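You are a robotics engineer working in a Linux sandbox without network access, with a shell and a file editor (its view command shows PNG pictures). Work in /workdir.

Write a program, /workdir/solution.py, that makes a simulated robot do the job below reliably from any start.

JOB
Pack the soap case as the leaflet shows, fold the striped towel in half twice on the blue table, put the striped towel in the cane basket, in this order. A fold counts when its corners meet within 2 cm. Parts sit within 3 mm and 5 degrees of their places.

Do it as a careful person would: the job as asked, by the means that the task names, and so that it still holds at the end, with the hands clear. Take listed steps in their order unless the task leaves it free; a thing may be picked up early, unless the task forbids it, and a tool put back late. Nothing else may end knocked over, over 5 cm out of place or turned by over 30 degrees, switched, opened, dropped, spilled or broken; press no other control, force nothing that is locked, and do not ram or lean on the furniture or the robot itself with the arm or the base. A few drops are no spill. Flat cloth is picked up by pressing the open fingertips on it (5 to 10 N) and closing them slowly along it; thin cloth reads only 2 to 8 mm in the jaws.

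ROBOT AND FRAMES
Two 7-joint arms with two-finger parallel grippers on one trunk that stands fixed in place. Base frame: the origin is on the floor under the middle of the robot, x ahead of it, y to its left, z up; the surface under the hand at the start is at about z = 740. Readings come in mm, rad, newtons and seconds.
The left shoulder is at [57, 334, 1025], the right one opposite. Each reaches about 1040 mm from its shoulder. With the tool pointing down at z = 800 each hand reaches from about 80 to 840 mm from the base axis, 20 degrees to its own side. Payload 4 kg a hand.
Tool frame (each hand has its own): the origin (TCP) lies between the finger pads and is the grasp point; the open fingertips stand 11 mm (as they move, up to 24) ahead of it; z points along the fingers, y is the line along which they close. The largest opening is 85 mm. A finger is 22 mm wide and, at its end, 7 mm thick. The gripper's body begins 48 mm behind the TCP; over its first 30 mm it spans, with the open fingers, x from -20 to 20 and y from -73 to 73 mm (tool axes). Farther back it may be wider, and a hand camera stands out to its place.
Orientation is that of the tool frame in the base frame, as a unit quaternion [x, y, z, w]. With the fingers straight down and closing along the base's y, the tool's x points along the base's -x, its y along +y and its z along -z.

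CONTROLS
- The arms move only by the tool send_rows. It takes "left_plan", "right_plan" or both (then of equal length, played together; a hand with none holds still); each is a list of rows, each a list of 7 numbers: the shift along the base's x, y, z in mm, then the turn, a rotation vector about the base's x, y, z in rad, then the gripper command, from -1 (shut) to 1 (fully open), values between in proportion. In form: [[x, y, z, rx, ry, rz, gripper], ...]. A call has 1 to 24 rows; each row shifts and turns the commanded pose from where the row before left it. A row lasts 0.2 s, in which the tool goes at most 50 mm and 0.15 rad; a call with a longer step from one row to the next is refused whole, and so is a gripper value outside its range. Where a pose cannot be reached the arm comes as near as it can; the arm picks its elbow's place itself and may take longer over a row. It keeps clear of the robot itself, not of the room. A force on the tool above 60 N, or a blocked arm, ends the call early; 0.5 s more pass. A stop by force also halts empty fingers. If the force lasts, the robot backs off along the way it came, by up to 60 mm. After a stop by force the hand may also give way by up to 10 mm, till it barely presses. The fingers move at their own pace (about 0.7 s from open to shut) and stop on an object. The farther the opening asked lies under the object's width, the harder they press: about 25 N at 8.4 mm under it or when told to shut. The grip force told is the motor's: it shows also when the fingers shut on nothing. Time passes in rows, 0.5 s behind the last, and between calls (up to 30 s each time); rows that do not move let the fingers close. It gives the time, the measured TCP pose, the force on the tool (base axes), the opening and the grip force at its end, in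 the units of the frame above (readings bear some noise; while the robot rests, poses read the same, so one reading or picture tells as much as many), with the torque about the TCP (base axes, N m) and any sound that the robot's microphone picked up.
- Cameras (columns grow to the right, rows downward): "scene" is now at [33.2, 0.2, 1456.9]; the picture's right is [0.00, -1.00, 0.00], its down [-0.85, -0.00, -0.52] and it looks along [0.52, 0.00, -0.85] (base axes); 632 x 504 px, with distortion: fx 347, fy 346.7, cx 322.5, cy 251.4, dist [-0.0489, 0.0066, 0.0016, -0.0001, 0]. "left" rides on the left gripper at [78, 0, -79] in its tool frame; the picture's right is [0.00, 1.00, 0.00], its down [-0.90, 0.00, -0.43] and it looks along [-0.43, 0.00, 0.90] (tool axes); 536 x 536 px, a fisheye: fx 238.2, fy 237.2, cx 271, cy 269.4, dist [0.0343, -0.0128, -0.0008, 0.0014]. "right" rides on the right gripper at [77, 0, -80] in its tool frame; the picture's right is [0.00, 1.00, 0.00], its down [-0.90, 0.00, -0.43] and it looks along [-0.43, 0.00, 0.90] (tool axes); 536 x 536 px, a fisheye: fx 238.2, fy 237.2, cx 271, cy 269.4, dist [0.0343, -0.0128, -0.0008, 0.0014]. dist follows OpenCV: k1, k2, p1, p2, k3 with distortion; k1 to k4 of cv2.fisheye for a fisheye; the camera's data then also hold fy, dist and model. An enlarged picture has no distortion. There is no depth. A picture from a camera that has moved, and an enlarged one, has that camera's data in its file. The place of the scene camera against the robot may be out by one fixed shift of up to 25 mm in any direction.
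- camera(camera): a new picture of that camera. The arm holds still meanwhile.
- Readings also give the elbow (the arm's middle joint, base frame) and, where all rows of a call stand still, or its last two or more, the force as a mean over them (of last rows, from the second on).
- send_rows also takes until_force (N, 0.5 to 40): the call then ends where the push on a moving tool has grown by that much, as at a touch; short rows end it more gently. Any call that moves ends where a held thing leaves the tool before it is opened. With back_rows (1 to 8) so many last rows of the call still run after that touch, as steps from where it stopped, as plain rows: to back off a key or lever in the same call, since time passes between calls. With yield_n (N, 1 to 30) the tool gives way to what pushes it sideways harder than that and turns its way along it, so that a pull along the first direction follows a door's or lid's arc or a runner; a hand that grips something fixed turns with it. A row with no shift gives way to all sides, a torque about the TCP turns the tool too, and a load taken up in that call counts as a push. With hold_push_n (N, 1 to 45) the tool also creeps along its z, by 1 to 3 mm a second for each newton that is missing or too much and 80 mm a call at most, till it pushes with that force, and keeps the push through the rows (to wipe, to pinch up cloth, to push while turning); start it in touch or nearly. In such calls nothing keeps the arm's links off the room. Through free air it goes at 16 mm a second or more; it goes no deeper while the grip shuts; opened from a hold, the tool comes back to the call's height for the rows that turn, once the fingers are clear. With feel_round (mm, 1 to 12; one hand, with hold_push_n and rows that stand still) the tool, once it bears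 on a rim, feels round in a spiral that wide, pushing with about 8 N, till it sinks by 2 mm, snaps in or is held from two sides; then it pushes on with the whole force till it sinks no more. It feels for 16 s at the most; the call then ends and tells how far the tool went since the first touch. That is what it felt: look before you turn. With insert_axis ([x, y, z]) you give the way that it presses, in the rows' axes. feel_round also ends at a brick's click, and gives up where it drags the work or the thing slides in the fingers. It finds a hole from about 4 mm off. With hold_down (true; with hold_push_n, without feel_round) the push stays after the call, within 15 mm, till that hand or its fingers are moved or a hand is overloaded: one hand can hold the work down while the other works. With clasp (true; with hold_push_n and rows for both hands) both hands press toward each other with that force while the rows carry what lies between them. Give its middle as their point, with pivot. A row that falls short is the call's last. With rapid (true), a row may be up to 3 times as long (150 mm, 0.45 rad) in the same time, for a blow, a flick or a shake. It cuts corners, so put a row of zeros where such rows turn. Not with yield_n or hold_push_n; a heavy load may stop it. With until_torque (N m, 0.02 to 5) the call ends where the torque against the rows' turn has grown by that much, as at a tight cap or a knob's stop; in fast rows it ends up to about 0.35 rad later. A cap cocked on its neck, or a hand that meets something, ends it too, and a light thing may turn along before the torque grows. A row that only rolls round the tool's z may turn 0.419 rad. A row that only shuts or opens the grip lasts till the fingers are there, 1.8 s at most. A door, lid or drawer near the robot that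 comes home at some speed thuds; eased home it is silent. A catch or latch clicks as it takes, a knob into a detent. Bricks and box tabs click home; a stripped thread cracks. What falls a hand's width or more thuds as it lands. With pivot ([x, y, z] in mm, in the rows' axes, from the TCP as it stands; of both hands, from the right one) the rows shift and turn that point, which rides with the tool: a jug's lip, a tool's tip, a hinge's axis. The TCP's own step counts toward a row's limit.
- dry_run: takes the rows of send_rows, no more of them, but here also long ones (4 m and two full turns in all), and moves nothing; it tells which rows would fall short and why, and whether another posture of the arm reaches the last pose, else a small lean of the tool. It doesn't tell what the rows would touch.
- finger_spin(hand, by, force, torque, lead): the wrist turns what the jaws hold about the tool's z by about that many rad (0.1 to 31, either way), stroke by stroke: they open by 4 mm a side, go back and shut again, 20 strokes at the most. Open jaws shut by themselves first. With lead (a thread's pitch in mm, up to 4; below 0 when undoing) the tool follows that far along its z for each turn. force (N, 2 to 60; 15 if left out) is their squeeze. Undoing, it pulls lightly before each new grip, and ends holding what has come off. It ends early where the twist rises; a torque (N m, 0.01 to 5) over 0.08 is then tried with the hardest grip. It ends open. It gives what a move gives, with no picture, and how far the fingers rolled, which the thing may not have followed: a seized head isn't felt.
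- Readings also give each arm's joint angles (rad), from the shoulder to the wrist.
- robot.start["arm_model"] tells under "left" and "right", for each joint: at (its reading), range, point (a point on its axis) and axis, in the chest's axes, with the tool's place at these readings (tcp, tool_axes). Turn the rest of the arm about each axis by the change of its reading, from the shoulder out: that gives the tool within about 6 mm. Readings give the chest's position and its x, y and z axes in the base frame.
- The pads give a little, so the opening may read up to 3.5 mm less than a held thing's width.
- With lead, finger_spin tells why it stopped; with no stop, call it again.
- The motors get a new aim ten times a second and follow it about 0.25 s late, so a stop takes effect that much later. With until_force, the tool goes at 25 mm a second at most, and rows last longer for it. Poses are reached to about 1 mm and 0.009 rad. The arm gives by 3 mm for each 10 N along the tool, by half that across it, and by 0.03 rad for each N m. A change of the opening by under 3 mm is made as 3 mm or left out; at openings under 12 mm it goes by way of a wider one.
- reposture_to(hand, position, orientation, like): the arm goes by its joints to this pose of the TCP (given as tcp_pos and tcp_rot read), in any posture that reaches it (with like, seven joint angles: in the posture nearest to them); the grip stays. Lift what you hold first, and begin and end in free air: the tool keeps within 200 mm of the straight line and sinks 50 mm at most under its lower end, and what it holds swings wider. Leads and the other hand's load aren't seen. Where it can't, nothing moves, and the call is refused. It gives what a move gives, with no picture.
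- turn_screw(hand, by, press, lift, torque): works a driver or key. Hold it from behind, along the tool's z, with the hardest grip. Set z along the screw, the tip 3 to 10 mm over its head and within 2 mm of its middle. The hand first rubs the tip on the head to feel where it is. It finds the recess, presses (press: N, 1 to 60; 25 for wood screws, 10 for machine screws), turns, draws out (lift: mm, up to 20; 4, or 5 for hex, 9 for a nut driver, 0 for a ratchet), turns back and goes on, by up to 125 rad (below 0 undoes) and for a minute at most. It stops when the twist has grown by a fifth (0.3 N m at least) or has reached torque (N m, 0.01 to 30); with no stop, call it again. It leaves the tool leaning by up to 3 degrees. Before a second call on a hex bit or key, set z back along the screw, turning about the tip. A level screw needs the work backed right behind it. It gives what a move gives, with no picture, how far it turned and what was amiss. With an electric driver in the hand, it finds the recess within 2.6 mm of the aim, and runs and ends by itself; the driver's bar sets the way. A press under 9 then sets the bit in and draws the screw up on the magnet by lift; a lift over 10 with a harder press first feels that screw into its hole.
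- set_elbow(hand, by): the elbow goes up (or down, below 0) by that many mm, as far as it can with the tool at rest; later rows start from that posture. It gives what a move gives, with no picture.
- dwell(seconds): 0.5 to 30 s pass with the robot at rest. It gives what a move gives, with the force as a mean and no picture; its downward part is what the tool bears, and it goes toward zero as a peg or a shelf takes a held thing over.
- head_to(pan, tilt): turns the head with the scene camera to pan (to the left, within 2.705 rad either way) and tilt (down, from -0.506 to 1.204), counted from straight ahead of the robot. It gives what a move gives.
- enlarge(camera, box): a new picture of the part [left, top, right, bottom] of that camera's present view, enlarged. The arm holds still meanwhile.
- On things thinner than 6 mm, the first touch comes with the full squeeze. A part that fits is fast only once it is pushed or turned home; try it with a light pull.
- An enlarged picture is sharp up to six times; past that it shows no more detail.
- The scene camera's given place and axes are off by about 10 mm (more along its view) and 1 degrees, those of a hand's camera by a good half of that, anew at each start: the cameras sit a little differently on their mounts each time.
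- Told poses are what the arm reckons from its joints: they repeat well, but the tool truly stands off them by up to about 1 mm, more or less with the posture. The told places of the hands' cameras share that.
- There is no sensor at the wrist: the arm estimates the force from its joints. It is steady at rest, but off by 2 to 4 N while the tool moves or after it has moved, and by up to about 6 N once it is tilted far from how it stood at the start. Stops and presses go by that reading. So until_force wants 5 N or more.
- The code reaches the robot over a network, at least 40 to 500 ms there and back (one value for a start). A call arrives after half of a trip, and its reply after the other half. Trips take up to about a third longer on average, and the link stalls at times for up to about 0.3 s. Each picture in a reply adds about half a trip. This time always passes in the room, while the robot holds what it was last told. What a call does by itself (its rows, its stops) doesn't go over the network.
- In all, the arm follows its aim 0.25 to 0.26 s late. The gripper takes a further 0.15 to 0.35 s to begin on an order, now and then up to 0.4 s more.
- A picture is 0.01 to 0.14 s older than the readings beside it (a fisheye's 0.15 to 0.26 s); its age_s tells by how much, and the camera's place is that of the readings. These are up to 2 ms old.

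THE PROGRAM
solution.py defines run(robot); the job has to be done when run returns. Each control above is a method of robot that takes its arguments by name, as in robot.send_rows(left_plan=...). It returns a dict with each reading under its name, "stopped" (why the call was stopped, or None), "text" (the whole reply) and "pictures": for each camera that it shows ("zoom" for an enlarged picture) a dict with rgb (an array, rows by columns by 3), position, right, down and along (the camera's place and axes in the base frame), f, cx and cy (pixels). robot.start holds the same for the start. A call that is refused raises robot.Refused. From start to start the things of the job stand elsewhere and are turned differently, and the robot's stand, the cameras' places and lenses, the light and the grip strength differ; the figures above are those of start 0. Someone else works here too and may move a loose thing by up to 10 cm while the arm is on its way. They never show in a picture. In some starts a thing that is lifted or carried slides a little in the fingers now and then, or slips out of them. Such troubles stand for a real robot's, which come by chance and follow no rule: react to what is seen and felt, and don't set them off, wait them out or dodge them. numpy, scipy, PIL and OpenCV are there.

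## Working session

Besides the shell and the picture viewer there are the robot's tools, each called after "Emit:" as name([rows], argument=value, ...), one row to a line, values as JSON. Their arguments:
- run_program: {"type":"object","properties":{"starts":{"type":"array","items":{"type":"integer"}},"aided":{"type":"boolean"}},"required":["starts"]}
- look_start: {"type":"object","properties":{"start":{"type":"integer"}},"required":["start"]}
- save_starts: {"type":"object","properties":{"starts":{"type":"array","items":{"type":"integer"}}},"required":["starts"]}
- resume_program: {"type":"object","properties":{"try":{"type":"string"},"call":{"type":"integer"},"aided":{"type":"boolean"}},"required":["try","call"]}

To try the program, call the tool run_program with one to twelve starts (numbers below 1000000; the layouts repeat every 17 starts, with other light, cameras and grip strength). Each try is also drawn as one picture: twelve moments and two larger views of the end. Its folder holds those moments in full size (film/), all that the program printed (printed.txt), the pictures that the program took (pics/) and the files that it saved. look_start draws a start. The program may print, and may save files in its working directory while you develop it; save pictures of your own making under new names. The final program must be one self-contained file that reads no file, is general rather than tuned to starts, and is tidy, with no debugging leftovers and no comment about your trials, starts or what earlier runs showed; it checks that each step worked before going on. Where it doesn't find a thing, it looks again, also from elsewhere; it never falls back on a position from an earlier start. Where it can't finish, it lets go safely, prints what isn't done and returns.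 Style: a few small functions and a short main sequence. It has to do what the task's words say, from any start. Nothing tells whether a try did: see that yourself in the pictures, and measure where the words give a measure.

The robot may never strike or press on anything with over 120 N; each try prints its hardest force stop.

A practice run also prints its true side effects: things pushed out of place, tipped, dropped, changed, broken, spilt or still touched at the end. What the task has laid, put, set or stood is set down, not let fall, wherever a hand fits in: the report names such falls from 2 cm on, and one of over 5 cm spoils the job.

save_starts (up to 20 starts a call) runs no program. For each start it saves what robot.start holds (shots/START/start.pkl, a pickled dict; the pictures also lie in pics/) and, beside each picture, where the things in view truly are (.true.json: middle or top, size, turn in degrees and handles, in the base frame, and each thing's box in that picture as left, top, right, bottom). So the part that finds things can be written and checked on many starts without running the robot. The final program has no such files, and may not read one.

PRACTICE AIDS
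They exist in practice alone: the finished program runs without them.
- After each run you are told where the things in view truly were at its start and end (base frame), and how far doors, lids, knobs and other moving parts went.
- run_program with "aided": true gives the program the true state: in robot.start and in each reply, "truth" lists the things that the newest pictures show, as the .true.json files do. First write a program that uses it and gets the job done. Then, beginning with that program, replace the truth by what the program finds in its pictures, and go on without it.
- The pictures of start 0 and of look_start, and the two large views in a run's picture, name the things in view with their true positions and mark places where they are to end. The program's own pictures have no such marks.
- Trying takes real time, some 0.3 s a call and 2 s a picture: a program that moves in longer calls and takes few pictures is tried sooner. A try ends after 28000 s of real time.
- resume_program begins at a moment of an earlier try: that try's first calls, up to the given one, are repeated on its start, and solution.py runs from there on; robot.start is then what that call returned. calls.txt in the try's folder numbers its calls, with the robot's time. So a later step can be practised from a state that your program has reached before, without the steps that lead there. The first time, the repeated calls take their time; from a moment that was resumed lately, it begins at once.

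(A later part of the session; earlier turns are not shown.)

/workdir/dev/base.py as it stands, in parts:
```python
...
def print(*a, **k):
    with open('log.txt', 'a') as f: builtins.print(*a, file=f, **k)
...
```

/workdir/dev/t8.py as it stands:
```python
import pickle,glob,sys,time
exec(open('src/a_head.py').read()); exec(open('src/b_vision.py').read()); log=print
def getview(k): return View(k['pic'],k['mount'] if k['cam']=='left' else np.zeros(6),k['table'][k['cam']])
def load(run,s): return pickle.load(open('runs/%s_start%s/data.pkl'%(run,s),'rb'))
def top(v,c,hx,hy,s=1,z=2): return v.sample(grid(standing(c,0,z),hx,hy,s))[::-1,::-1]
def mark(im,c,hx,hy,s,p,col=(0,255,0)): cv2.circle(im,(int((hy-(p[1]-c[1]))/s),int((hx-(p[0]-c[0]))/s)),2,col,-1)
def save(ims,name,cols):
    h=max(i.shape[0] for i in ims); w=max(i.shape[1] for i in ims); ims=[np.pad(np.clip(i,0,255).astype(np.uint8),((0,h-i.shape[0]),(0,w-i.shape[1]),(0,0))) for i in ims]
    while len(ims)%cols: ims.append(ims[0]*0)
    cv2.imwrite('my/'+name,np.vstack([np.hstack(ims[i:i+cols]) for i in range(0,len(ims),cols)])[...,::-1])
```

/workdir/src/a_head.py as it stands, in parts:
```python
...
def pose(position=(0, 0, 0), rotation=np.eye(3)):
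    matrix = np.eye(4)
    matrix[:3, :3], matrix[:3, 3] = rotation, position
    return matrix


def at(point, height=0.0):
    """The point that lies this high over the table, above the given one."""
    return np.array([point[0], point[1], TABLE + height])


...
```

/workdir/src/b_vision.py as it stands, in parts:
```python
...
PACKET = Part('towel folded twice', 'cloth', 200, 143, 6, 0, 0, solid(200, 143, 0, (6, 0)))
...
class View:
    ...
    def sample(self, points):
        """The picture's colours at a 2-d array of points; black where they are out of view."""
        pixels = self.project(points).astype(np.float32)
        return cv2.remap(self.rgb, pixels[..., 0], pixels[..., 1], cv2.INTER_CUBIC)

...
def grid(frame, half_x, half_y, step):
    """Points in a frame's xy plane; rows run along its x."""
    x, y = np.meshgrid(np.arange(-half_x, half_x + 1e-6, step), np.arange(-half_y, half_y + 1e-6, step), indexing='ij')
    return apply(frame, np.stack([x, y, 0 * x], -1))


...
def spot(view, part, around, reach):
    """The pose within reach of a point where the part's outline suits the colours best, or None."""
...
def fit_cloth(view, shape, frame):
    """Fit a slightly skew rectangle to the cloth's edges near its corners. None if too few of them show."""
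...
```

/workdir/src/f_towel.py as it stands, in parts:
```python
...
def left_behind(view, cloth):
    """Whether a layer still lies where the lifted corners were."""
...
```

```bash
cd /workdir; for d in runs/059*; do echo "${d##*start} $(grep fold2 $d/log.txt | sed 's/.*S/S/') $(grep -h 'TROUBLE\|dev_run' $d/log.txt | cut -c1-110)"; done | tr '\n' ';'; echo; for d in runs/059*; do grep CYC $d/log.txt | awk -v s=${d##*start} '{$1=""; print $0, substr(s,2)"."NR}'; done | sort | sed 's/  */ /g; s/ tilt//; s/ gf//; s/0\././g'
```

```text
4289 S 13 ;4302 S 13 ;4320 S 13 ;4338 S 13 ;4360 S 13 ;4379 S 10 ;4398 S 11 dev_run main find_cloth <run_path>.Trouble: the towel folded twice measures 164 by 145 mm;4416 S 14 ;4434 S 10 ;4452 S 14 ;4470 S 11 ;4482 S 12 ;
 68 12 17 0 tq -.00 .19 .001 o 9.2 9.2 35.4 ok 0 S 11 [ 0 -1 0 1] 452.3
 68 12 17 0 tq -.03 .29 -.006 o 11.5 11.2 39.0 ok 0 S 11 [-2 2 1 -1] 36.2
 68 12 17 0 tq -.06 -.08 -.002 o 15.2 14.1 2.5 ok 0 S 19 [ 0 -3 -1 3] 338.3
 68 12 17 0 tq -.08 .04 .002 o 14.8 14.0 28.7 ok 1 S 32 [-5 0 5 0] 434.4
 68 12 17 0 tq -.14 -.17 -.007 o 11.0 9.9 35.7 ok 0 S 40 [ 27 -12 -9 -7] 47.2
 68 12 17 0 tq -.17 .28 .002 o 13.9 9.1 3.6 ok 0 S 9 [ 0 1 -1 0] 379.1
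 68 12 17 0 tq .10 .24 .000 o 13.4 12.2 37.0 ok 0 S 12 [-1 2 -1 0] 482.1
 80 12 11 0 tq -.07 -.07 -.004 o 9.6 9.1 32.8 ok 0 S 17 [ 7 -4 -2 -2] 379.6
 80 12 11 0 tq -.10 -.01 -.001 o 12.0 7.2 38.4 ok 0 S 13 [0 1 0 0] 36.1
 80 12 11 0 tq -.18 .04 .001 o 12.2 9.1 2.1 ok 0 S 13 [ 1 -4 0 2] 338.2
 80 12 11 0 tq -.22 .00 -.001 o 8.0 8.0 32.7 ok 0 S 13 [ 3 -2 -3 2] 47.1
 80 12 11 0 tq .00 -.08 -.005 o 8.8 8.8 31.7 ok 0 S 12 [ 0 0 -1 1] 452.2
 80 12 11 0 tq .17 .14 -.001 o 8.8 8.8 31.4 ok 0 S 14 [-1 -2 4 -1] 434.3
 80 12 16 -.015 tq -.09 -.11 -.023 o 9.1 8.9 32.6 ok 0 S 9 [-1 0 1 0] 379.4
 80 12 16 -.015 tq .10 .28 -.012 o 9.6 9.2 36.8 ok 0 S 12 [-1 4 -2 -2] 36.5
 80 12 16 -.015 tq .12 .18 -.014 o 14.0 1.8 29.7 ok 0 S 12 [ 1 -6 1 3] 434.1
 80 12 16 -.015 tq .14 .44 -.014 o 9.9 9.7 31.0 ok 0 S 34 [ 10 -12 -7 10] 302.2
 80 12 16 -.015 tq .17 .17 -.012 o 11.2 8.8 27.9 ok 0 S 17 [-2 -2 2 1] 32.1
 80 12 16 0 tq -.05 .31 -.001 o 13.2 7.6 37.2 ok 0 S 15 [ 3 -6 0 3] 398.1
 80 12 16 0 tq -.06 -.25 -.010 o 11.8 9.1 2.9 ok 0 S 31 [ 20 -10 -8 -2] 338.4
 80 12 16 0 tq -.16 -.13 -.019 o 9.2 7.6 32.5 ok 0 S 26 [12 -3 -4 -5] 452.4
 80 12 16 0 tq -.21 .45 -.002 o 9.1 8.4 32.7 ok 0 S 7 [-1 1 -1 1] 379.2
 80 12 16 0 tq .09 .41 .001 o 9.9 9.3 35.8 ok 0 S 34 [ 15 -11 -11 6] 482.2
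 80 12 16 0 tq .15 .24 .004 o 1.0 9.6 37.3 ok 0 S 12 [-1 3 0 -1] 36.3
 80 12 16 0 tq .22 .40 -.003 o 8.8 8.0 27.1 ok 0 S 16 [-7 -3 2 9] 289.1
 80 12 16 .015 tq -.04 -.08 .013 o 8.9 8.4 32.9 ok 0 S 10 [ 1 -1 -2 1] 379.3
 80 12 16 .015 tq -.13 .05 .011 o 1.4 8.0 38.5 ok 0 S 13 [-4 4 1 0] 398.2
 80 12 16 .015 tq -.17 .07 .014 o 1.8 9.6 34.2 ok 0 S 13 [-1 4 -2 -1] 36.4
 80 12 16 .015 tq .03 .21 .018 o 9.6 8.9 19.9 ok 0 S 28 [ 5 0 -3 -2] 416.1
 80 12 16 .015 tq .19 .56 .009 o 13.6 9.7 27.6 ok 0 S 15 [ 1 -2 0 2] 302.1
 80 12 16 .015 tq .30 .03 .006 o 56.8 8.8 9.8 ok 0 S 30 [-10 0 0 10] 289.2
 84 10 14 0 tq -.02 -.08 .000 o 14.4 8.4 19.1 ok 0 S 14 [ 0 -2 0 2] 338.1
 84 10 14 0 tq -.05 .01 -.007 o 1.3 1.0 33.0 ok 0 S 13 [ 1 1 -1 -1] 36.6
 84 10 14 0 tq .01 -.18 -.008 o 13.2 1.0 28.2 ok 0 S 31 [17 -8 -5 -4] 32.2
 84 10 14 0 tq .08 .21 -.003 o 1.0 1.0 29.3 ok 0 S 13 [-3 -3 3 3] 434.2
 84 10 14 0 tq .10 .25 .001 o 8.4 8.4 32.4 ok 0 S 13 [ 5 -2 -2 -1] 379.5
 84 10 14 0 tq .19 .12 -.014 o 7.6 6.7 31.3 ok 0 S 13 [ 0 0 1 -1] 452.1
```

```bash
cd /workdir; grep -h behind runs/059*/log.txt | awk '{printf "%s/%s ",$2,$3}'; echo; cat > dev/t20.py <<'E'
exec(open('dev/t8.py').read()); exec(open('src/c_motion.py').read()); exec(open('src/f_towel.py').read())
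ims=[]
for d in sorted(glob.glob('runs/058_*')):
    s=d.split('start')[-1]; K=load('058',s); L=[k for k in K if k['tag'].startswith('take_packet')]
    if not L: continue
    k=[k for k in K if k['tag'].startswith('view_of/find_cloth')][-1]; v=getview(k); cl=fit_cloth(v,PACKET,spot(v,PACKET,at(v.frame[:3,3]),220))
    v=getview(L[-1]); print(s,end=''); left_behind(v,cl)
    half=cl.size/2; im=np.clip(v.sample(grid(cl.frame@pose((14-half[0],half[1]-8,1)),60,60,.8)),0,255).copy(); cv2.rectangle(im,(75-17,75-12),(75+17,75+12),(0,255,0)); ims.append(im)
save(ims,'a1.png',6)
E
python3 dev/t20.py | tr '\n' ' '
```

```text
0.07/0.91 0.13/0.83 0.17/0.80 0.05/0.92 0.06/0.92 0.05/0.93 0.09/0.89 0.07/0.91 0.08/0.90 0.07/0.91 0.06/0.92 0.05/0.93 0.05/0.93 0.05/0.93 0.05/0.93 0.05/0.93 0.09/0.89 0.30/0.66 0.15/0.82 0.07/0.91 0.28/0.69 0.07/0.91 0.07/0.91 0.06/0.92 0.19/0.79 0.08/0.91 0.09/0.89 0.11/0.87 0.32/0.66 0.04/0.94 0.05/0.94 0.04/0.94 0.03/0.95 0.06/0.92 0.06/0.93 0.05/0.92 0.05/0.92 
4092   behind 0.14 0.84 4110   behind 0.55 0.36 4128   behind 0.16 0.82 4146   behind 0.10 0.87 4164   behind 0.11 0.88 4165   behind 0.12 0.86 4186   behind 0.08 0.90 4206   behind 0.07 0.89 4225   behind 0.09 0.87 4244   behind 0.47 0.47 4273   behind 0.15 0.83 
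```

View /workdir/my/a1.png

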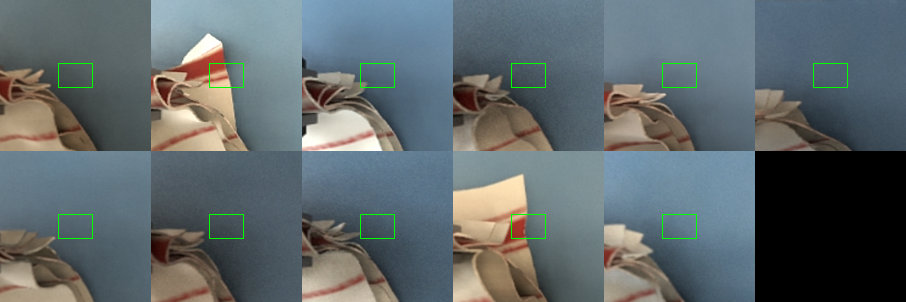

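```bash
cd /workdir; cat > dev/t21.py <<'E'
exec(open('dev/t8.py').read())
rows=[[],[],[]]
for s,n in (('4289',1),('4302',1),('4320',1),('4470',1),('4482',1),('4416',0),('4379',1)):
    K=load('059',s); i=[j for j,k in enumerate(K) if k['tag']=='closed'][n]; fr,sz=K[i+1]['cloth']
    rows[0].append(getview(K[i-1]).sample(grid(fr,120,100,1.1))[::-1,::-1])
    rows[1].append(cv2.resize(K[i]['pic']['rgb'][260:390,205:335],(182,182),interpolation=cv2.INTER_CUBIC)); rows[2].append(cv2.resize(K[i+1]['pic']['rgb'][230:390,190:350],(182,182)))
save(sum(rows,[]),'a1.png',7)
E
python3 dev/t21.py
```

```text
(no output)
```

View /workdir/my/a1.png

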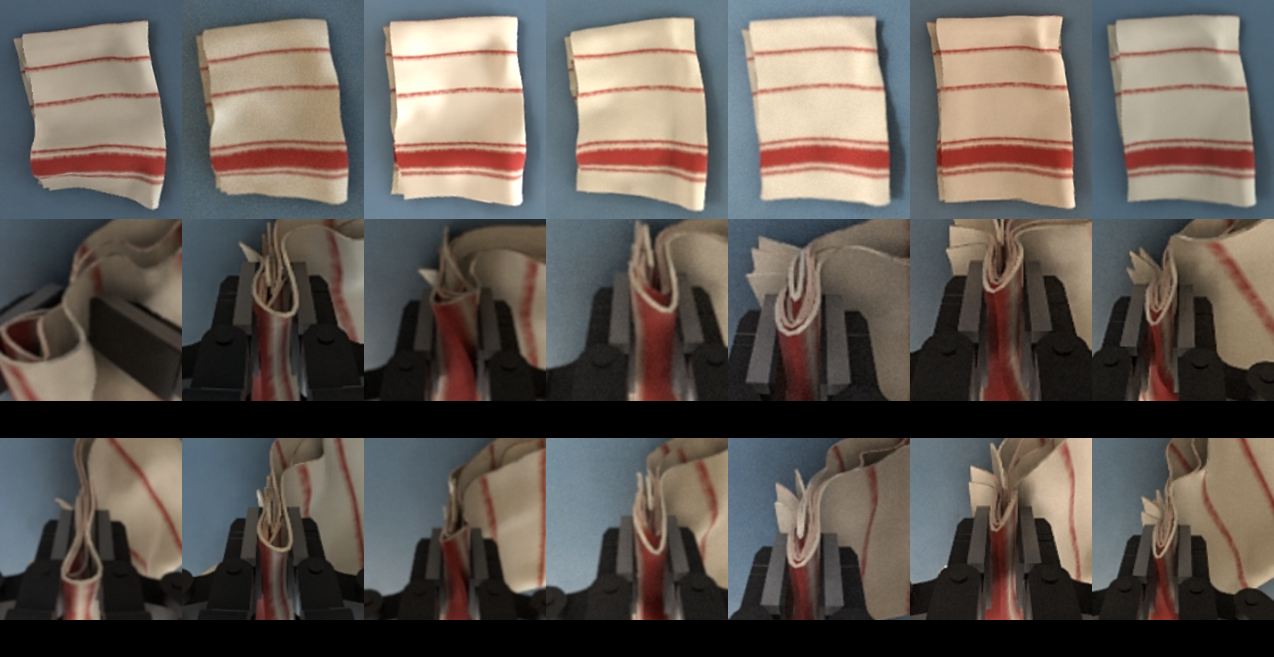

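```bash
cd /workdir; wc -l src/*.py; cat src/a_head.py src/c_motion.py
```

```text
   84 src/a_head.py
  296 src/b_vision.py
  148 src/c_motion.py
  373 src/d_case.py
   92 src/e_cloth.py
  257 src/f_towel.py
   27 src/z_main.py
 1277 total
"""Pack the soap case, fold the striped towel twice and put it in the cane basket.

Lengths are mm and angles rad, in the robot's base frame. A pose is a 4x4 matrix.
"""
import re
from collections import namedtuple
from itertools import product

import cv2
import numpy as np
from scipy.optimize import least_squares
from scipy.spatial.transform import Rotation

TABLE = 740.0
X, Y, Z = np.eye(3)


class Trouble(Exception):
    """A step did not work."""


# ---------------------------------------------------------------- geometry

def turn(vector):
    return Rotation.from_rotvec(vector).as_matrix()


def pose(position=(0, 0, 0), rotation=np.eye(3)):
    matrix = np.eye(4)
    matrix[:3, :3], matrix[:3, 3] = rotation, position
    return matrix


def at(point, height=0.0):
    """The point that lies this high over the table, above the given one."""
    return np.array([point[0], point[1], TABLE + height])


def standing(point, yaw, height=0.0):
    return pose(at(point, height), turn(Z * yaw))


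def apply(frame, points):
    return np.asarray(points, float) @ frame[:3, :3].T + frame[:3, 3]


def nudge(frame, step):
    """Shift and turn a frame by six numbers given in its own axes."""
    return frame @ pose(step[:3], turn(step[3:]))


def heading(vector):
    return np.arctan2(vector[1], vector[0])


def flat(vector):
    return np.array([vector[0], vector[1], 0.0]) / np.hypot(vector[0], vector[1])


def wrap(angle, period=2 * np.pi):
    return (angle + period / 2) % period - period / 2


def apart(a, b):
    """Horizontal distance of two poses."""
    return np.linalg.norm(a[:2, 3] - b[:2, 3])


def outline(length, width, height, radius=0.0):
    """Points round a level rectangle whose corners are rounded off."""
    points = []
    for quarter, (a, b) in enumerate(((1, 1), (-1, 1), (-1, -1), (1, -1))):
        for angle in (quarter + np.linspace(0, 1, 9 if radius else 1)) * np.pi / 2:
            points.append((a * (length / 2 - radius) + radius * np.cos(angle),
                           b * (width / 2 - radius) + radius * np.sin(angle), height))
    return points


def solid(length, width, radius, *levels):
    """A convex body from its outline at several (height, inset) levels."""
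    return [point for height, inset in levels
            for point in outline(length - 2 * inset, width - 2 * inset, height, max(radius - inset, 0))]


# ---------------------------------------------------------------- moving

LEFT, RIGHT = HANDS = ('left', 'right')
SIDE = {LEFT: 1, RIGHT: -1}
SHOULDER = {hand: np.array([57, 334 * SIDE[hand], 1025]) for hand in HANDS}
CAMERA = np.array([78.0, 0, -79])
EASY_JOINTS = [-.36, .37, -.6, 1.62, .22, 1.21, 1.29]
CLEAR = 75  # nothing that lies on the table reaches this high


def down(yaw):
    """Fingers straight down. At yaw 0 the hand's camera is on the robot's side of the hand."""
    return turn(Z * yaw) @ np.diag([-1.0, 1, -1])


def lean(direction, angle):
    """The turn that makes downward fingers point a little along a horizontal direction."""
    return turn(np.cross(direction, Z) * angle)


def tips_ahead(opening):
    return np.sqrt(57.15 ** 2 - (opening / 2 - 4.9) ** 2) - 32


def hand_yaw(hand, frame):
    """The yaw as in down(), counted through the range that this wrist can roll."""
    return SIDE[hand] * ((SIDE[hand] * heading(-frame[:3, 0]) + .3) % (2 * np.pi) - .3)


def raised(frame, height):
    return pose(Z * height) @ frame


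def in_reach(hand, frame):
    """The same place, with the fingers leaning outward as far as the arm needs to get there."""
    shoulder, point = SHOULDER[hand], frame[:3, 3]
    for angle in np.arange(0, .8, .01):
        rotation = lean(flat(point - shoulder), angle) @ frame[:3, :3]
        if np.linalg.norm(point - 310 * rotation[:, 2] - shoulder) < 719:
            break
    return pose(point, rotation)


class Rig:
    """The robot with its latest readings."""

    def __init__(self, robot):
        self.robot, self.state = robot, robot.start
        self.asked = {hand: 85.0 for hand in HANDS}
        self.mount = {name: np.zeros(6) for name in (LEFT, RIGHT, 'scene')}
        self.table = {}

    def tool(self, hand):
        return pose(self.state[hand + '_tcp_pos'], Rotation.from_quat(self.state[hand + '_tcp_rot']).as_matrix())

    def opening(self, hand):
        return self.state[hand + '_opening']

    def look(self, camera=LEFT):
        picture = self.robot.camera(camera=camera)['pictures'][camera]
        view = View(picture, self.mount[camera], self.table.get(camera))
        self.table[camera] = view.table
        keep(self, camera, picture)  # dev
        return view

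    def closer(self, view, points):
        """An enlarged picture of these points of the left hand's present view."""
        pixels = view.project(points)
        middle, half = (pixels.min(0) + pixels.max(0)) / 2, np.ptp(pixels, axis=0).max() / 2 + 8
        box = np.clip(np.r_[middle - half, middle + half], 0, len(view.rgb) - 1)
        picture = self.robot.enlarge(camera=LEFT, box=[int(x) for x in box])['pictures']['zoom']
        keep(self, 'zoom', picture)  # dev
        return View(picture, self.mount[LEFT], view.table)

    def row(self, hand, shift=(0, 0, 0), spin=(0, 0, 0)):
        return [float(x) for x in (*shift, *spin, np.clip(self.asked[hand] / 42.5 - 1, -1, 1))]

    def play(self, plans, **options):
        """Send the rows of one or both hands. Gives the reason if they were stopped."""
        for first in range(0, len(next(iter(plans.values()))), 24):
            rows = {hand + '_plan': plan[first:first + 24] for hand, plan in plans.items()}
            self.state = self.robot.send_rows(**rows, **options)
            if self.state['stopped']:
                'changed by as much' in self.state['stopped'] or log('    stop', self.state['stopped'][:70])  # dev
                return self.state['stopped']
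        return None

    def plan(self, paths, step, settle):
        """Rows that take each hand through its list of poses, all hands in time with each other."""
        plans = {hand: [] for hand in paths}
        now = {hand: self.tool(hand) for hand in paths}
        for goals in zip(*paths.values()):
            legs = {}
            for hand, goal in zip(paths, goals):
                roll = hand_yaw(hand, goal) - hand_yaw(hand, now[hand])
                tilt = Rotation.from_matrix(goal[:3, :3] @ (turn(Z * roll) @ now[hand][:3, :3]).T).as_rotvec()
                legs[hand] = goal[:3, 3] - now[hand][:3, 3], roll, tilt
                now[hand] = goal
            count = int(max(1 + max(np.linalg.norm(shift) / step, np.hypot(roll, np.linalg.norm(tilt)) / .14)
                            for shift, roll, tilt in legs.values()))
            for hand, (shift, roll, tilt) in legs.items():
                turns = [turn(turn(Z * roll * (s - 1)) @ tilt * s) @ turn(Z * roll * s) for s in np.linspace(0, 1, count + 1)]
                plans[hand] += [self.row(hand, shift / count, Rotation.from_matrix(b @ a.T).as_rotvec())
                                for a, b in zip(turns, turns[1:])]
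        return {hand: rows + [self.row(hand)] * settle for hand, rows in plans.items()}

    def move(self, paths, step=45, settle=1):
        """Follow the paths through free air and make sure that the hands arrive."""
        for _ in range(2):
            stop = self.play(self.plan(paths, step, settle))
            paths = {hand: path[-1:] for hand, path in paths.items()}
            if stop and 'left the tool' not in stop:
                break
            if not stop and all(np.linalg.norm((self.tool(hand) - goal)[:3, 3]) < 15 for hand, (goal,) in paths.items()):
                return
            stop or why(self, paths)  # dev
        raise Trouble(f'the {" or the ".join(paths)} hand did not get to its place')

    def go(self, hand, *path, **options):
        self.move({hand: [in_reach(hand, frame) for frame in path]}, **options)

    def feel(self, hand, goal, step=5, force=7):
        """Go slowly toward a pose till something is touched. Gives the height that was still missing."""
        self.play(self.plan({hand: [goal]}, step, 0), until_force=force)
        return self.tool(hand)[2, 3] - goal[2, 3]

    def jaws(self, opening, *hands, rows=3):
        self.asked.update({hand: opening for hand in hands})
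        self.play({hand: [self.row(hand)] * rows for hand in hands})

    def rise(self, hand, height=CLEAR + 30, step=30):
        """Go straight up till the tool point is this high above the table."""
        tool = self.tool(hand)
        if tool[2, 3] < TABLE + height - 1:
            self.go(hand, raised(tool, TABLE + height - tool[2, 3]), step=step, settle=0)

    def ready(self, hand, point):
        """Bring an arm, by its joints, into the posture that leaves its wrist the widest roll."""
        self.state = self.robot.reposture_to(
            hand=hand, position=list(point), like=EASY_JOINTS,
            orientation=Rotation.from_matrix(down(SIDE[hand] * np.pi / 2)).as_quat().tolist())


def camera_over(point, height, yaw):
    """The tool pose that puts the hand's camera this high above a point of the table."""
    return pose(at(point, height) - down(yaw) @ CAMERA, down(yaw))
```

```bash
cd /workdir; cat src/f_towel.py src/z_main.py
```

```text
# ---------------------------------------------------------------- the towel

TOWEL_POINTS = ((560, -50), (480, 120), (520, -200), (680, 50))
BASKET_POINTS = ((600, -430), (500, -520), (700, -300), (520, -250))
SLANT = -.24  # of the towel after its first fold; the far forearm then passes the near wrist
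COVER = 4  # how far the left fingers reach onto the lower hem for the second fold
CORNER_GRIP = (80, 12, 24)  # opening, and distances from the towel's open end and from its hem, for carrying it


def park(rig, hand):
    rig.rise(hand, 150)
    rig.go(hand, pose((460, 360 * SIDE[hand], 1020), down(SIDE[hand] * 2.2)), settle=0)


def view_of(rig, hand, point, height):
    rig.rise(hand, 150)
    rig.go(hand, camera_over(point, height, SIDE[hand] * (np.pi if hand == LEFT else np.pi / 2)), settle=2)
    return rig.look(hand)


def table_edge(rig):
    """How far ahead of the robot the table begins."""
    for x in (470, 380, 600):
        view = view_of(rig, LEFT, (x, 0), 330)
        points = grid(standing((x, 0), 0), 200, 150, 2)
        shown = cv2.blur(view.share(view.sample(points))['table'], (5, 5)) > .5
        first = shown.argmax(0)
        if np.mean((first > 0) & (abs(first - np.median(first)) < 6)) > .5:
            return points[int(np.median(first)), 0, 0]
    raise Trouble("the table's edge is not to be seen")


def find_cloth(rig, shape, expected):
    """Measure the towel and make sure that it has this shape. Gives it and the picture it came from."""
    park(rig, RIGHT)
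    problem = 'is not to be seen'
    for point in (expected, *TOWEL_POINTS):
        for aside in ASIDE[:5]:
            view = view_of(rig, LEFT, at(point) + X * 25 + aside, 320 if shape is TOWEL else 260)
            frame = spot(view, shape, at(point), 220)
            if frame is None:
                break
            cloth, moved, point = fit_cloth(view, shape, frame), apart(frame, pose(at(point))), frame[:3, 3]
            seen(rig, shape, frame, cloth)  # dev
            if cloth and np.any(abs(cloth.size - (shape.length, shape.width)) > 22):
                problem = f'measures {cloth.size[0]:.0f} by {cloth.size[1]:.0f} mm'
            elif cloth and moved < 40:
                return cloth, view
    raise Trouble(f'the {shape.name} {problem}')


def edge_middle(view, cloth, axis, side):
    """Where the cloth ends in the middle of one of its sides."""
    way = side * cloth.frame[:3, axis]
    point = cloth.frame[:3, 3] + way * cloth.size[axis] / 2 + Z * 2
    edge = cloth_edge(view, point, way)
    return point if edge is None else edge


def first_fold(rig, cloth, view, edge):
    """Lift the towel by the middles of its short sides, so that it hangs doubled, and lay it down near the edge."""
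    yaw = heading(cloth.frame[:, 0])
    points = {hand: edge_middle(view, cloth, 1, SIDE[hand]) - cloth.frame[:3, 1] * 10 * SIDE[hand] for hand in HANDS}
    grips = {hand: fingertips(points[hand], 0, down(yaw + SIDE[hand] * np.pi / 2)) for hand in HANDS}
    pinch(rig, cloth, grips, 50)
    start, way = crease(sum(points.values()) / 2, yaw), turn(Z * SLANT) @ X
    hem = at((edge + 78, np.clip(start[1, 3] + 18, -140, 25)))
    rig.move({hand: [raised(rig.tool(hand), 30)] for hand in HANDS}, step=15, settle=0)
    carry(rig, grips, start, [raised(start, 137), crease(hem - way * 55, SLANT, 137, .25)], settle=3)
    check_held(rig, grips)
    carry(rig, grips, start, [crease(hem + way * far, SLANT, height, tilt) for far, height, tilt
                              in ((-55, 132, .25), (-30, 118, .25), (0, 100, .25), (120, 9, .12))])
    hands_off(rig, grips, start, hem + way * 120, SLANT, .12)
    return hem + way * 70


def second_grips(view, cloth):
    """Where the hands take the middle stripe: the right one on the crease, the left one on the lower layer's hem,
    which lies bare there by a few mm."""
    across, along = cloth.frame[:3, 0], cloth.frame[:3, 1]
    hem, fold = edge_middle(view, cloth, 0, -1), edge_middle(view, cloth, 0, 1)
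    stripes = stripe_near(view, hem + across * 5, along), stripe_near(view, fold - across * 8, along)
    if any(stripe is None for stripe in stripes):
        raise Trouble("the towel's middle stripe does not show")
    hems = [cloth_edge(view, stripes[0] + along * 27 * side, -across, 15) for side in (1, -1)]
    if any(point is None for point in hems):
        raise Trouble("the towel's hem does not show")
    tips = hems[0] + across * (COVER + 3), hems[1] + across * COVER
    points = {LEFT: sum(tips) / 2 - across * 11 + along * 2, RIGHT: stripes[1]}
    rotations = {LEFT: lean(across, -.02) @ down(heading(tips[0] - tips[1]) + np.pi / 2),
                 RIGHT: lean(-across, .25) @ down(heading(across) - np.pi)}
    return points, {hand: fingertips(points[hand], 0, rotations[hand]) for hand in HANDS}


def draw_over_edge(rig, grips, start, goal):
    """Lower the hanging towel in front of the table and draw it onto the top, which evens out its ends.

    Meanwhile the left fingers trail and the right ones stay a little higher, so that the layers do not fan out."""
    paths = {LEFT: [], RIGHT: []}
    for far, height, tilt, trail in ((-75, 205, 0, .32), (-75, 130, 0, .32), (135, 100, .15, .17), (190, 11, .15, 0)):
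        carried = crease(goal + X * far, 0, height, tilt) @ np.linalg.inv(start)
        tips = apply(carried @ grips[LEFT], Z * 24)
        paths[LEFT].append(pose(tips, lean(-X, trail)) @ pose(-tips) @ carried @ grips[LEFT])
        paths[RIGHT].append(raised(carried @ grips[RIGHT], 14 * (trail > 0)))
    rig.move(paths, step=20, settle=3)
    hands_off(rig, grips, start, goal + X * 190, 0, .15)


def second_fold(rig, cloth, view, edge):
    """Lift the folded towel by its middle, turning it by a quarter while its ends still drag, and lay it down doubled."""
    across, yaw = cloth.frame[:3, 0], heading(cloth.frame[:, 1])
    points, grips = second_grips(view, cloth)
    beside = {hand: at(points[hand] + Y * 130 * SIDE[hand], 140) for hand in HANDS}
    rig.move({hand: [pose(beside[hand], down(2.4 * SIDE[hand])), pose(beside[hand], grips[hand][:3, :3])] for hand in HANDS},
             settle=0)
    pinch(rig, cloth, grips, 48)
    grips[RIGHT] = pose(across * 4) @ grips[RIGHT]
    start = crease(sum(points.values()) / 2, yaw)
    origin, goal = start[:3, 3], at((edge + 48, max(cloth.frame[1, 3], .8 * (edge - 427))))
    rig.move({hand: [raised(rig.tool(hand), 30)] for hand in HANDS}, step=15, settle=0)
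    carry(rig, grips, start, [crease(origin + (goal - origin) * share, yaw * (1 - share), height) for share, height
                              in ((.15, 50), (.35, 80), (.6, 115), (.85, 155), (1, 205))], settle=4)
    state(rig, 'hang')  # dev
    check_held(rig, grips)
    draw_over_edge(rig, grips, start, goal)
    return goal + X * 105


def with_towel(rig, shape, expected, step):
    """Measure the towel and do a step with it; start again as long as the towel keeps its shape."""
    for _ in range(4):
        cloth, view = find_cloth(rig, shape, expected)
        try:
            return step(cloth, view)
        except Trouble as trouble:
            print(f'Trying again: {trouble}.')
            log('TROUBLE', trouble)  # dev
            set_down(rig)
            expected = cloth.frame[:3, 3]
    raise Trouble(f'the {shape.name} could not be picked up')


def fold_towel(rig):
    """Fold the towel twice. Gives the place where it then lies."""
    edge = table_edge(rig)
    place = with_towel(rig, TOWEL, TOWEL_POINTS[0], lambda cloth, view: first_fold(rig, cloth, view, edge))
    rel(rig, 'fold1', SLANT)  # dev
    place = with_towel(rig, STRIP, place, lambda cloth, view: second_fold(rig, cloth, view, edge))
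    rel(rig, 'fold2')  # dev
    return find_cloth(rig, PACKET, place)[0].frame[:3, 3]


# ---------------------------------------------------------------- the basket

def find_basket(rig, expected):
    """The basket's pose and the picture it came from."""
    for point in (expected, *BASKET_POINTS):
        for _ in range(3):
            view = view_of(rig, RIGHT, point, 300)
            frame = spot(view, BASKET, at(point), 220)
            if frame is None:
                break
            point = frame[:3, 3]
            seen(rig, BASKET, frame, None)  # dev
            if apart(frame, view.frame) < 80:
                return frame, view
    raise Trouble('the basket is not to be seen')


def left_behind(view, cloth):
    """Whether a layer still lies where the lifted corners were."""
    half = cloth.size / 2
    patch = grid(cloth.frame @ pose((14 - half[0], half[1] - 8, 1)), 10, 14, 2)
    share = view.share(view.sample(patch))
    log('   behind %.2f %.2f' % (share['cloth'].mean(), share['table'].mean()))  # dev
    return share['cloth'].mean() > .3


def take_packet(rig, cloth):
    """Pinch all four layers by the corners, the near finger keeping them in place, and lift them till the towel hangs."""
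    opening, inset, side = CORNER_GRIP
    along, yaw = cloth.frame[:3, 0], heading(cloth.frame[:, 0])
    point = apply(cloth.frame, (inset + opening / 2 - cloth.size[0] / 2, cloth.size[1] / 2 - side - 12, 0))
    pinch(rig, cloth, {RIGHT: fingertips(point, 4, down(yaw - np.pi / 2))}, opening, 16, -along)
    start = crease(apply(rig.tool(RIGHT), Z * 24), yaw)
    grips = {RIGHT: fingertips(start[:3, 3], 3, down(yaw - np.pi / 2))}
    steps = [crease(start[:3, 3] + along * far, yaw, height)
             for far, height in ((0, 8), (0, 20), (15, 60), (37, 92), (74, 143), (74, 183))]
    carry(rig, grips, start, steps[:3], step=10, settle=2)
    if left_behind(rig.look(RIGHT), cloth):
        carry(rig, grips, start, steps[1::-1], step=10)
        unpinch(rig, [RIGHT], opening, 10, -along)
        raise Trouble('a layer of the towel stayed on the table')
    carry(rig, grips, start, steps[3:])
    rel(rig, 'hang3')  # dev
    check_held(rig, grips)
    return np.linalg.inv(start) @ grips[RIGHT]


def draw_flat(rig, corners, along):
    """Let go of the ridge pinched up by the corners, and draw the rest of the towel away from it till it lies flat."""
    def tips(height):
        point = corners + along * 60 - np.cross(Z, along) * 22
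        return in_reach(RIGHT, fingertips(point, height, down(heading(along) - np.pi / 2)))

    rig.jaws(50, RIGHT, rows=5)
    rig.rise(RIGHT, 90)
    rig.asked[RIGHT] = 25
    rig.move({RIGHT: [tips(66), tips(20)]}, step=30)
    press(rig, {RIGHT: [rig.row(RIGHT)] * 8 + [rig.row(RIGHT, along * 8)] * 8 + [rig.row(RIGHT)]}, 7)
    rig.rise(RIGHT)


def lay_in_basket(rig, held, basket):
    """Lower the hanging towel into the basket's far end and lay it toward the near one, its corners pointing outward."""
    def over(x, y, height):
        return in_reach(RIGHT, crease(apply(basket, (x, y, 0)), heading(basket[:, 0]), height) @ held)

    for _ in range(3):
        rig.move({RIGHT: [over(70, 15, 205)]}, step=25, settle=3)
        seen_at = spot(rig.look(RIGHT), BASKET, basket[:3, 3], 130)
        spot.score < .9 and log('   basket again', round(spot.score, 2), None if seen_at is None else (seen_at - basket)[:2, 3].round())  # dev
        if seen_at is None or apart(seen_at, basket) < 20:
            break
        basket = seen_at
    check_held(rig, [RIGHT])
    rig.move({RIGHT: [over(*step) for step in ((70, 15, 138), (50, 17, 113), (20, 22, 88), (-85, 42, 33))]}, step=20)
    rig.move({RIGHT: [over(-62, 42, 12)]}, step=10)
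    draw_flat(rig, apply(basket, (-62, 42, 0)), basket[:3, 0])
    rel(rig, 'END', heading(basket[:, 0]))  # dev
    return basket[:3, 3]


def towel_inside(view, basket):
    """Whether the basket holds the folded towel, with no part of it over the rim."""
    points = grid(np.eye(4), BASKET.length / 2 + 20, BASKET.width / 2 + 20, 2)
    share = view.share(view.sample(apply(raised(basket, 8), points)))
    cloth = cv2.erode(np.uint8(cv2.blur(share['cloth'] - share['cane'], (7, 7)) > .2), np.ones((9, 9)), borderValue=0)
    patches = cv2.connectedComponents(cloth)[1]
    cloth = patches == np.argmax(np.bincount(patches.ravel(), minlength=2)[1:]) + 1
    inside = np.all(abs(points[..., :2]) < (BASKET.length / 2, BASKET.width / 2), -1)
    log('   inside', round(np.sum(cloth & inside) * 4 / (PACKET.length * PACKET.width), 2), np.sum(cloth & ~inside))  # dev
    return np.sum(cloth & inside) * 4 > .4 * PACKET.length * PACKET.width and np.sum(cloth & ~inside) < 40


def stow_towel(rig, place):
    """Put the folded towel, which lies at this place, in the basket."""
    def carry_over(cloth, view):
        park(rig, LEFT)
        return lay_in_basket(rig, take_packet(rig, cloth), basket)

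    basket, _ = find_basket(rig, BASKET_POINTS[0])
    basket, view = find_basket(rig, with_towel(rig, PACKET, place, carry_over))
    if not towel_inside(view, basket):
        raise Trouble('the towel does not lie wholly in the basket')


# ---------------------------------------------------------------- the job

def withdraw(rig):
    """Set down whatever is still held and take both hands away from the work."""
    for step in (set_down, lambda r: park(r, LEFT), lambda r: park(r, RIGHT)):
        try:
            step(rig)
        except (Trouble, rig.robot.Refused) as trouble:
            print(f'While withdrawing: {trouble}.')


def run(robot):
    rig = Rig(robot)
    left_to_do = ['pack the soap case', 'fold the towel twice', 'put the towel in the basket']
    try:
        rig.ready(RIGHT, (420, -380, 1040))
        rig.ready(LEFT, (520, 340, 1040))
        pack_case(rig)
        left_to_do.pop(0)
        place = fold_towel(rig)
        left_to_do.pop(0)
        stow_towel(rig, place)
        print('The job is done.')
    except (Trouble, robot.Refused) as trouble:
        print(f'Stopped: {trouble}. Not done: {", ".join(left_to_do)}.')
        log('STOPPED', trouble)  # dev
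    withdraw(rig)
```

```bash
cd /workdir; cat src/e_cloth.py; cat dev/t20.py; cat dev/m4.py; cat dev/m9.py; cat dev/v.py
```

```text
# ---------------------------------------------------------------- handling cloth

def fingertips(point, height, rotation):
    """The tool pose that has the shut fingertips this high above a point of the table."""
    return pose(at(point, height) - rotation[:, 2] * 24, rotation)


def press(rig, plans, force):
    """Play rows while the hands press down. Cloth that springs out of the jaws ends a call; go on from there."""
    while next(iter(plans.values())):
        stop = rig.play(plans, hold_push_n=force)
        if not stop:
            return
        if 'left the tool' not in stop:
            raise Trouble('the fingers met something on the towel')
        done = int(re.search(r'row (\d+)', stop).group(1))
        plans = {hand: rows[done:] for hand, rows in plans.items()}


def work_jaws(rig, hands, openings, force, creep):
    """Take the jaws through these openings while they press down. With creep, the hand follows one finger."""
    plans = {hand: [] for hand in hands}
    for opening, hand in product(openings, hands):
        shift = creep * (max(rig.asked[hand], 4) - max(opening, 4)) / 2
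        rig.asked[hand] = opening
        plans[hand].append(rig.row(hand, shift))
    press(rig, plans, force)


def pinch(rig, cloth, grips, opening, force=7, creep=np.zeros(3)):
    """Press the open fingers on the cloth and close them slowly."""
    rig.asked.update({hand: opening for hand in grips})
    rig.move({hand: [raised(grip, CLEAR)] for hand, grip in grips.items()}, settle=2)
    if not unmoved(rig.look(next(iter(grips))), cloth):
        raise Trouble('the towel has moved')
    rig.move({hand: [raised(grip, 10)] for hand, grip in grips.items()})
    press(rig, {hand: [rig.row(hand)] * 8 for hand in grips}, force)
    work_jaws(rig, grips, [*np.linspace(opening, 15, round(opening / 6 - 1.5))[1:], 0, 0, 0, 0], force, creep)
    for _ in range(3):
        if min(rig.state[hand + '_grip_force'] for hand in grips) > 14:
            break
        rig.play({hand: [rig.row(hand, Z)] + [rig.row(hand)] * 4 for hand in grips})
    log('   pinch', *[(rig.opening(h), rig.state[h + '_grip_force']) for h in grips])  # dev
    if not holding(rig, grips):
        unpinch(rig, grips, opening, force, creep)
        raise Trouble('the fingers did not get hold of the towel')


def unpinch(rig, hands, opening, force, creep):
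    """Open the jaws while they press down, which draws the pinched ridge flat again."""
    press(rig, {hand: [rig.row(hand)] * 5 for hand in hands}, force)
    work_jaws(rig, hands, [*np.linspace(16, opening, round(opening / 8 - 1)), opening, opening], force, creep)


def holding(rig, hands):
    return all(rig.opening(hand) > 1.7 for hand in hands)


def check_held(rig, hands):
    if not holding(rig, hands):
        raise Trouble('the towel has slipped out')


def set_down(rig):
    """Lower what shut jaws may still hold till it is borne, and let go of it."""
    tools = {hand: rig.tool(hand) for hand in HANDS if not rig.asked[hand]}
    if tools:
        drop = min(tool[2, 3] for tool in tools.values()) - TABLE - 30
        onto_table = X * max(0, 450 - min(tool[0, 3] for tool in tools.values())) * (drop > CLEAR)
        paths = {hand: [pose(onto_table) @ tool, pose(onto_table - Z * drop) @ tool] for hand, tool in tools.items()}
        rig.play(rig.plan(paths, 20, 0), until_force=8)
        rig.jaws(min(85, max(map(rig.opening, tools)) + 35), *tools)
    for hand in HANDS:
        rig.rise(hand, 150)


def crease(point, yaw, height=0.0, tilt=0.0):
    """The frame of a held crease: y runs along it, x is the way it is laid; tilt makes the fingertips trail."""
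    return pose(at(point, height), turn(Z * yaw) @ lean(-X, tilt))


def carry(rig, grips, start, frames, **options):
    """Take the hands, which hold the cloth at grips, along with a frame that goes from start through frames."""
    rig.move({hand: [frame @ np.linalg.inv(start) @ grip for frame in frames] for hand, grip in grips.items()},
             **{'step': 20, **options})


def hands_off(rig, grips, start, point, yaw, tilt):
    """Open the jaws round the crease that they have brought to this point, and lift them off it."""
    rig.jaws(38, *grips, rows=4)
    carry(rig, grips, start, [crease(point + turn(Z * yaw) @ X * 20, yaw, 30, tilt), crease(point, yaw, 150)], step=25)

exec(open('dev/t8.py').read()); exec(open('src/c_motion.py').read()); exec(open('src/f_towel.py').read())
ims=[]
for d in sorted(glob.glob('runs/058_*')):
    s=d.split('start')[-1]; K=load('058',s); L=[k for k in K if k['tag'].startswith('take_packet')]
    if not L: continue
    k=[k for k in K if k['tag'].startswith('view_of/find_cloth')][-1]; v=getview(k); cl=fit_cloth(v,PACKET,spot(v,PACKET,at(v.frame[:3,3]),220))
    v=getview(L[-1]); print(s,end=''); left_behind(v,cl)
    half=cl.size/2; im=np.clip(v.sample(grid(cl.frame@pose((14-half[0],half[1]-8,1)),60,60,.8)),0,255).copy(); cv2.rectangle(im,(75-17,75-12),(75+17,75+12),(0,255,0)); ims.append(im)
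save(ims,'a1.png',6)
whole = run
def run(robot): dev_run(robot, whole)
def tq(rig, along):
    t = rig.tool(RIGHT); return '%.2f' % (np.array(rig.state['right_torque']) @ np.cross(Z, along))
def cycle(rig, cloth, opening, inset, F, bias):
    side = 24; along, yaw = cloth.frame[:3, 0], heading(cloth.frame[:, 0])
    point = apply(cloth.frame, (inset + opening / 2 - cloth.size[0] / 2, cloth.size[1] / 2 - side - 12, 0))
    g = fingertips(point, 4, lean(-along, bias) @ down(yaw - np.pi / 2)); rig.asked[RIGHT] = opening
    rig.move({RIGHT: [raised(g, CLEAR)]}, settle=2); rig.move({RIGHT: [raised(g, 10)]}); Q = [tq(rig, along)]
    press(rig, {RIGHT: [rig.row(RIGHT)] * 8}, F); Q.append(tq(rig, along)); tilt = -rig.tool(RIGHT)[:3, 2] @ along
    work_jaws(rig, [RIGHT], [*np.linspace(opening, 15, round(opening / 6 - 1.5))[1:], 0, 0, 0, 0], F, -along); O = [rig.opening(RIGHT)]; gf = rig.state['right_grip_force']
    rig.look(RIGHT); KEPT[-1]['tag'] = 'closed'
    start = crease(apply(rig.tool(RIGHT), Z * 24), yaw); grips = {RIGHT: fingertips(start[:3, 3], 3, down(yaw - np.pi / 2))}
    steps = [crease(start[:3, 3] + along * far, yaw, height) for far, height in ((0, 8), (0, 20), (15, 60))]
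    carry(rig, grips, start, steps, step=10, settle=2); O.append(rig.opening(RIGHT))
    v = rig.look(RIGHT); KEPT[-1]['tag'] = 'lifted'; KEPT[-1]['cloth'] = cloth.frame, cloth.size; lost = left_behind(v, cloth)
    z = (np.array(truth(rig)['own_corners'])[:, 2] - 741).astype(int)
    if z.min() < 25:
        carry(rig, grips, start, steps[1::-1], step=10); unpinch(rig, [RIGHT], opening, 10, -along); rig.rise(RIGHT)
    else:
        carry(rig, grips, start, [crease(start[:3, 3] - along * 15, yaw, 28), crease(start[:3, 3] + along * 5, yaw, 6)], step=10); draw_flat(rig, start[:3, 3], along)
    c = np.array(truth(rig)['own_corners'], float)
    log('CYC', opening, inset, F, bias, 'tq', *Q, 'tilt %.3f' % tilt, 'o', *O, 'gf', gf, 'LOST' if z.min() < 25 else 'ok', int(lost), 'S', spread(c), ((c - c.mean(0)) @ along).round().astype(int))
    return spread(c)
def main(robot):
    rig = Rig(robot); V = START//17 % 12
    rig.ready(RIGHT, (420, -380, 1040)); rig.ready(LEFT, (520, 340, 1040))
    calibrate(rig, {}); place = fold_towel(rig)
    for prm in variant(V):
        cloth, view = find_cloth(rig, PACKET, place); place = cloth.frame[:3, 3]; park(rig, LEFT)
        if cycle(rig, cloth, *prm) > 24: break
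def run(robot): dev_run(robot, main)
P = [(80,12,16,0),(80,12,16,.015),(80,12,16,-.015),(84,10,14,0),(80,12,11,0),(68,12,17,0)]
def variant(V): return [P[(V+k) % 6] for k in range(6)]
```

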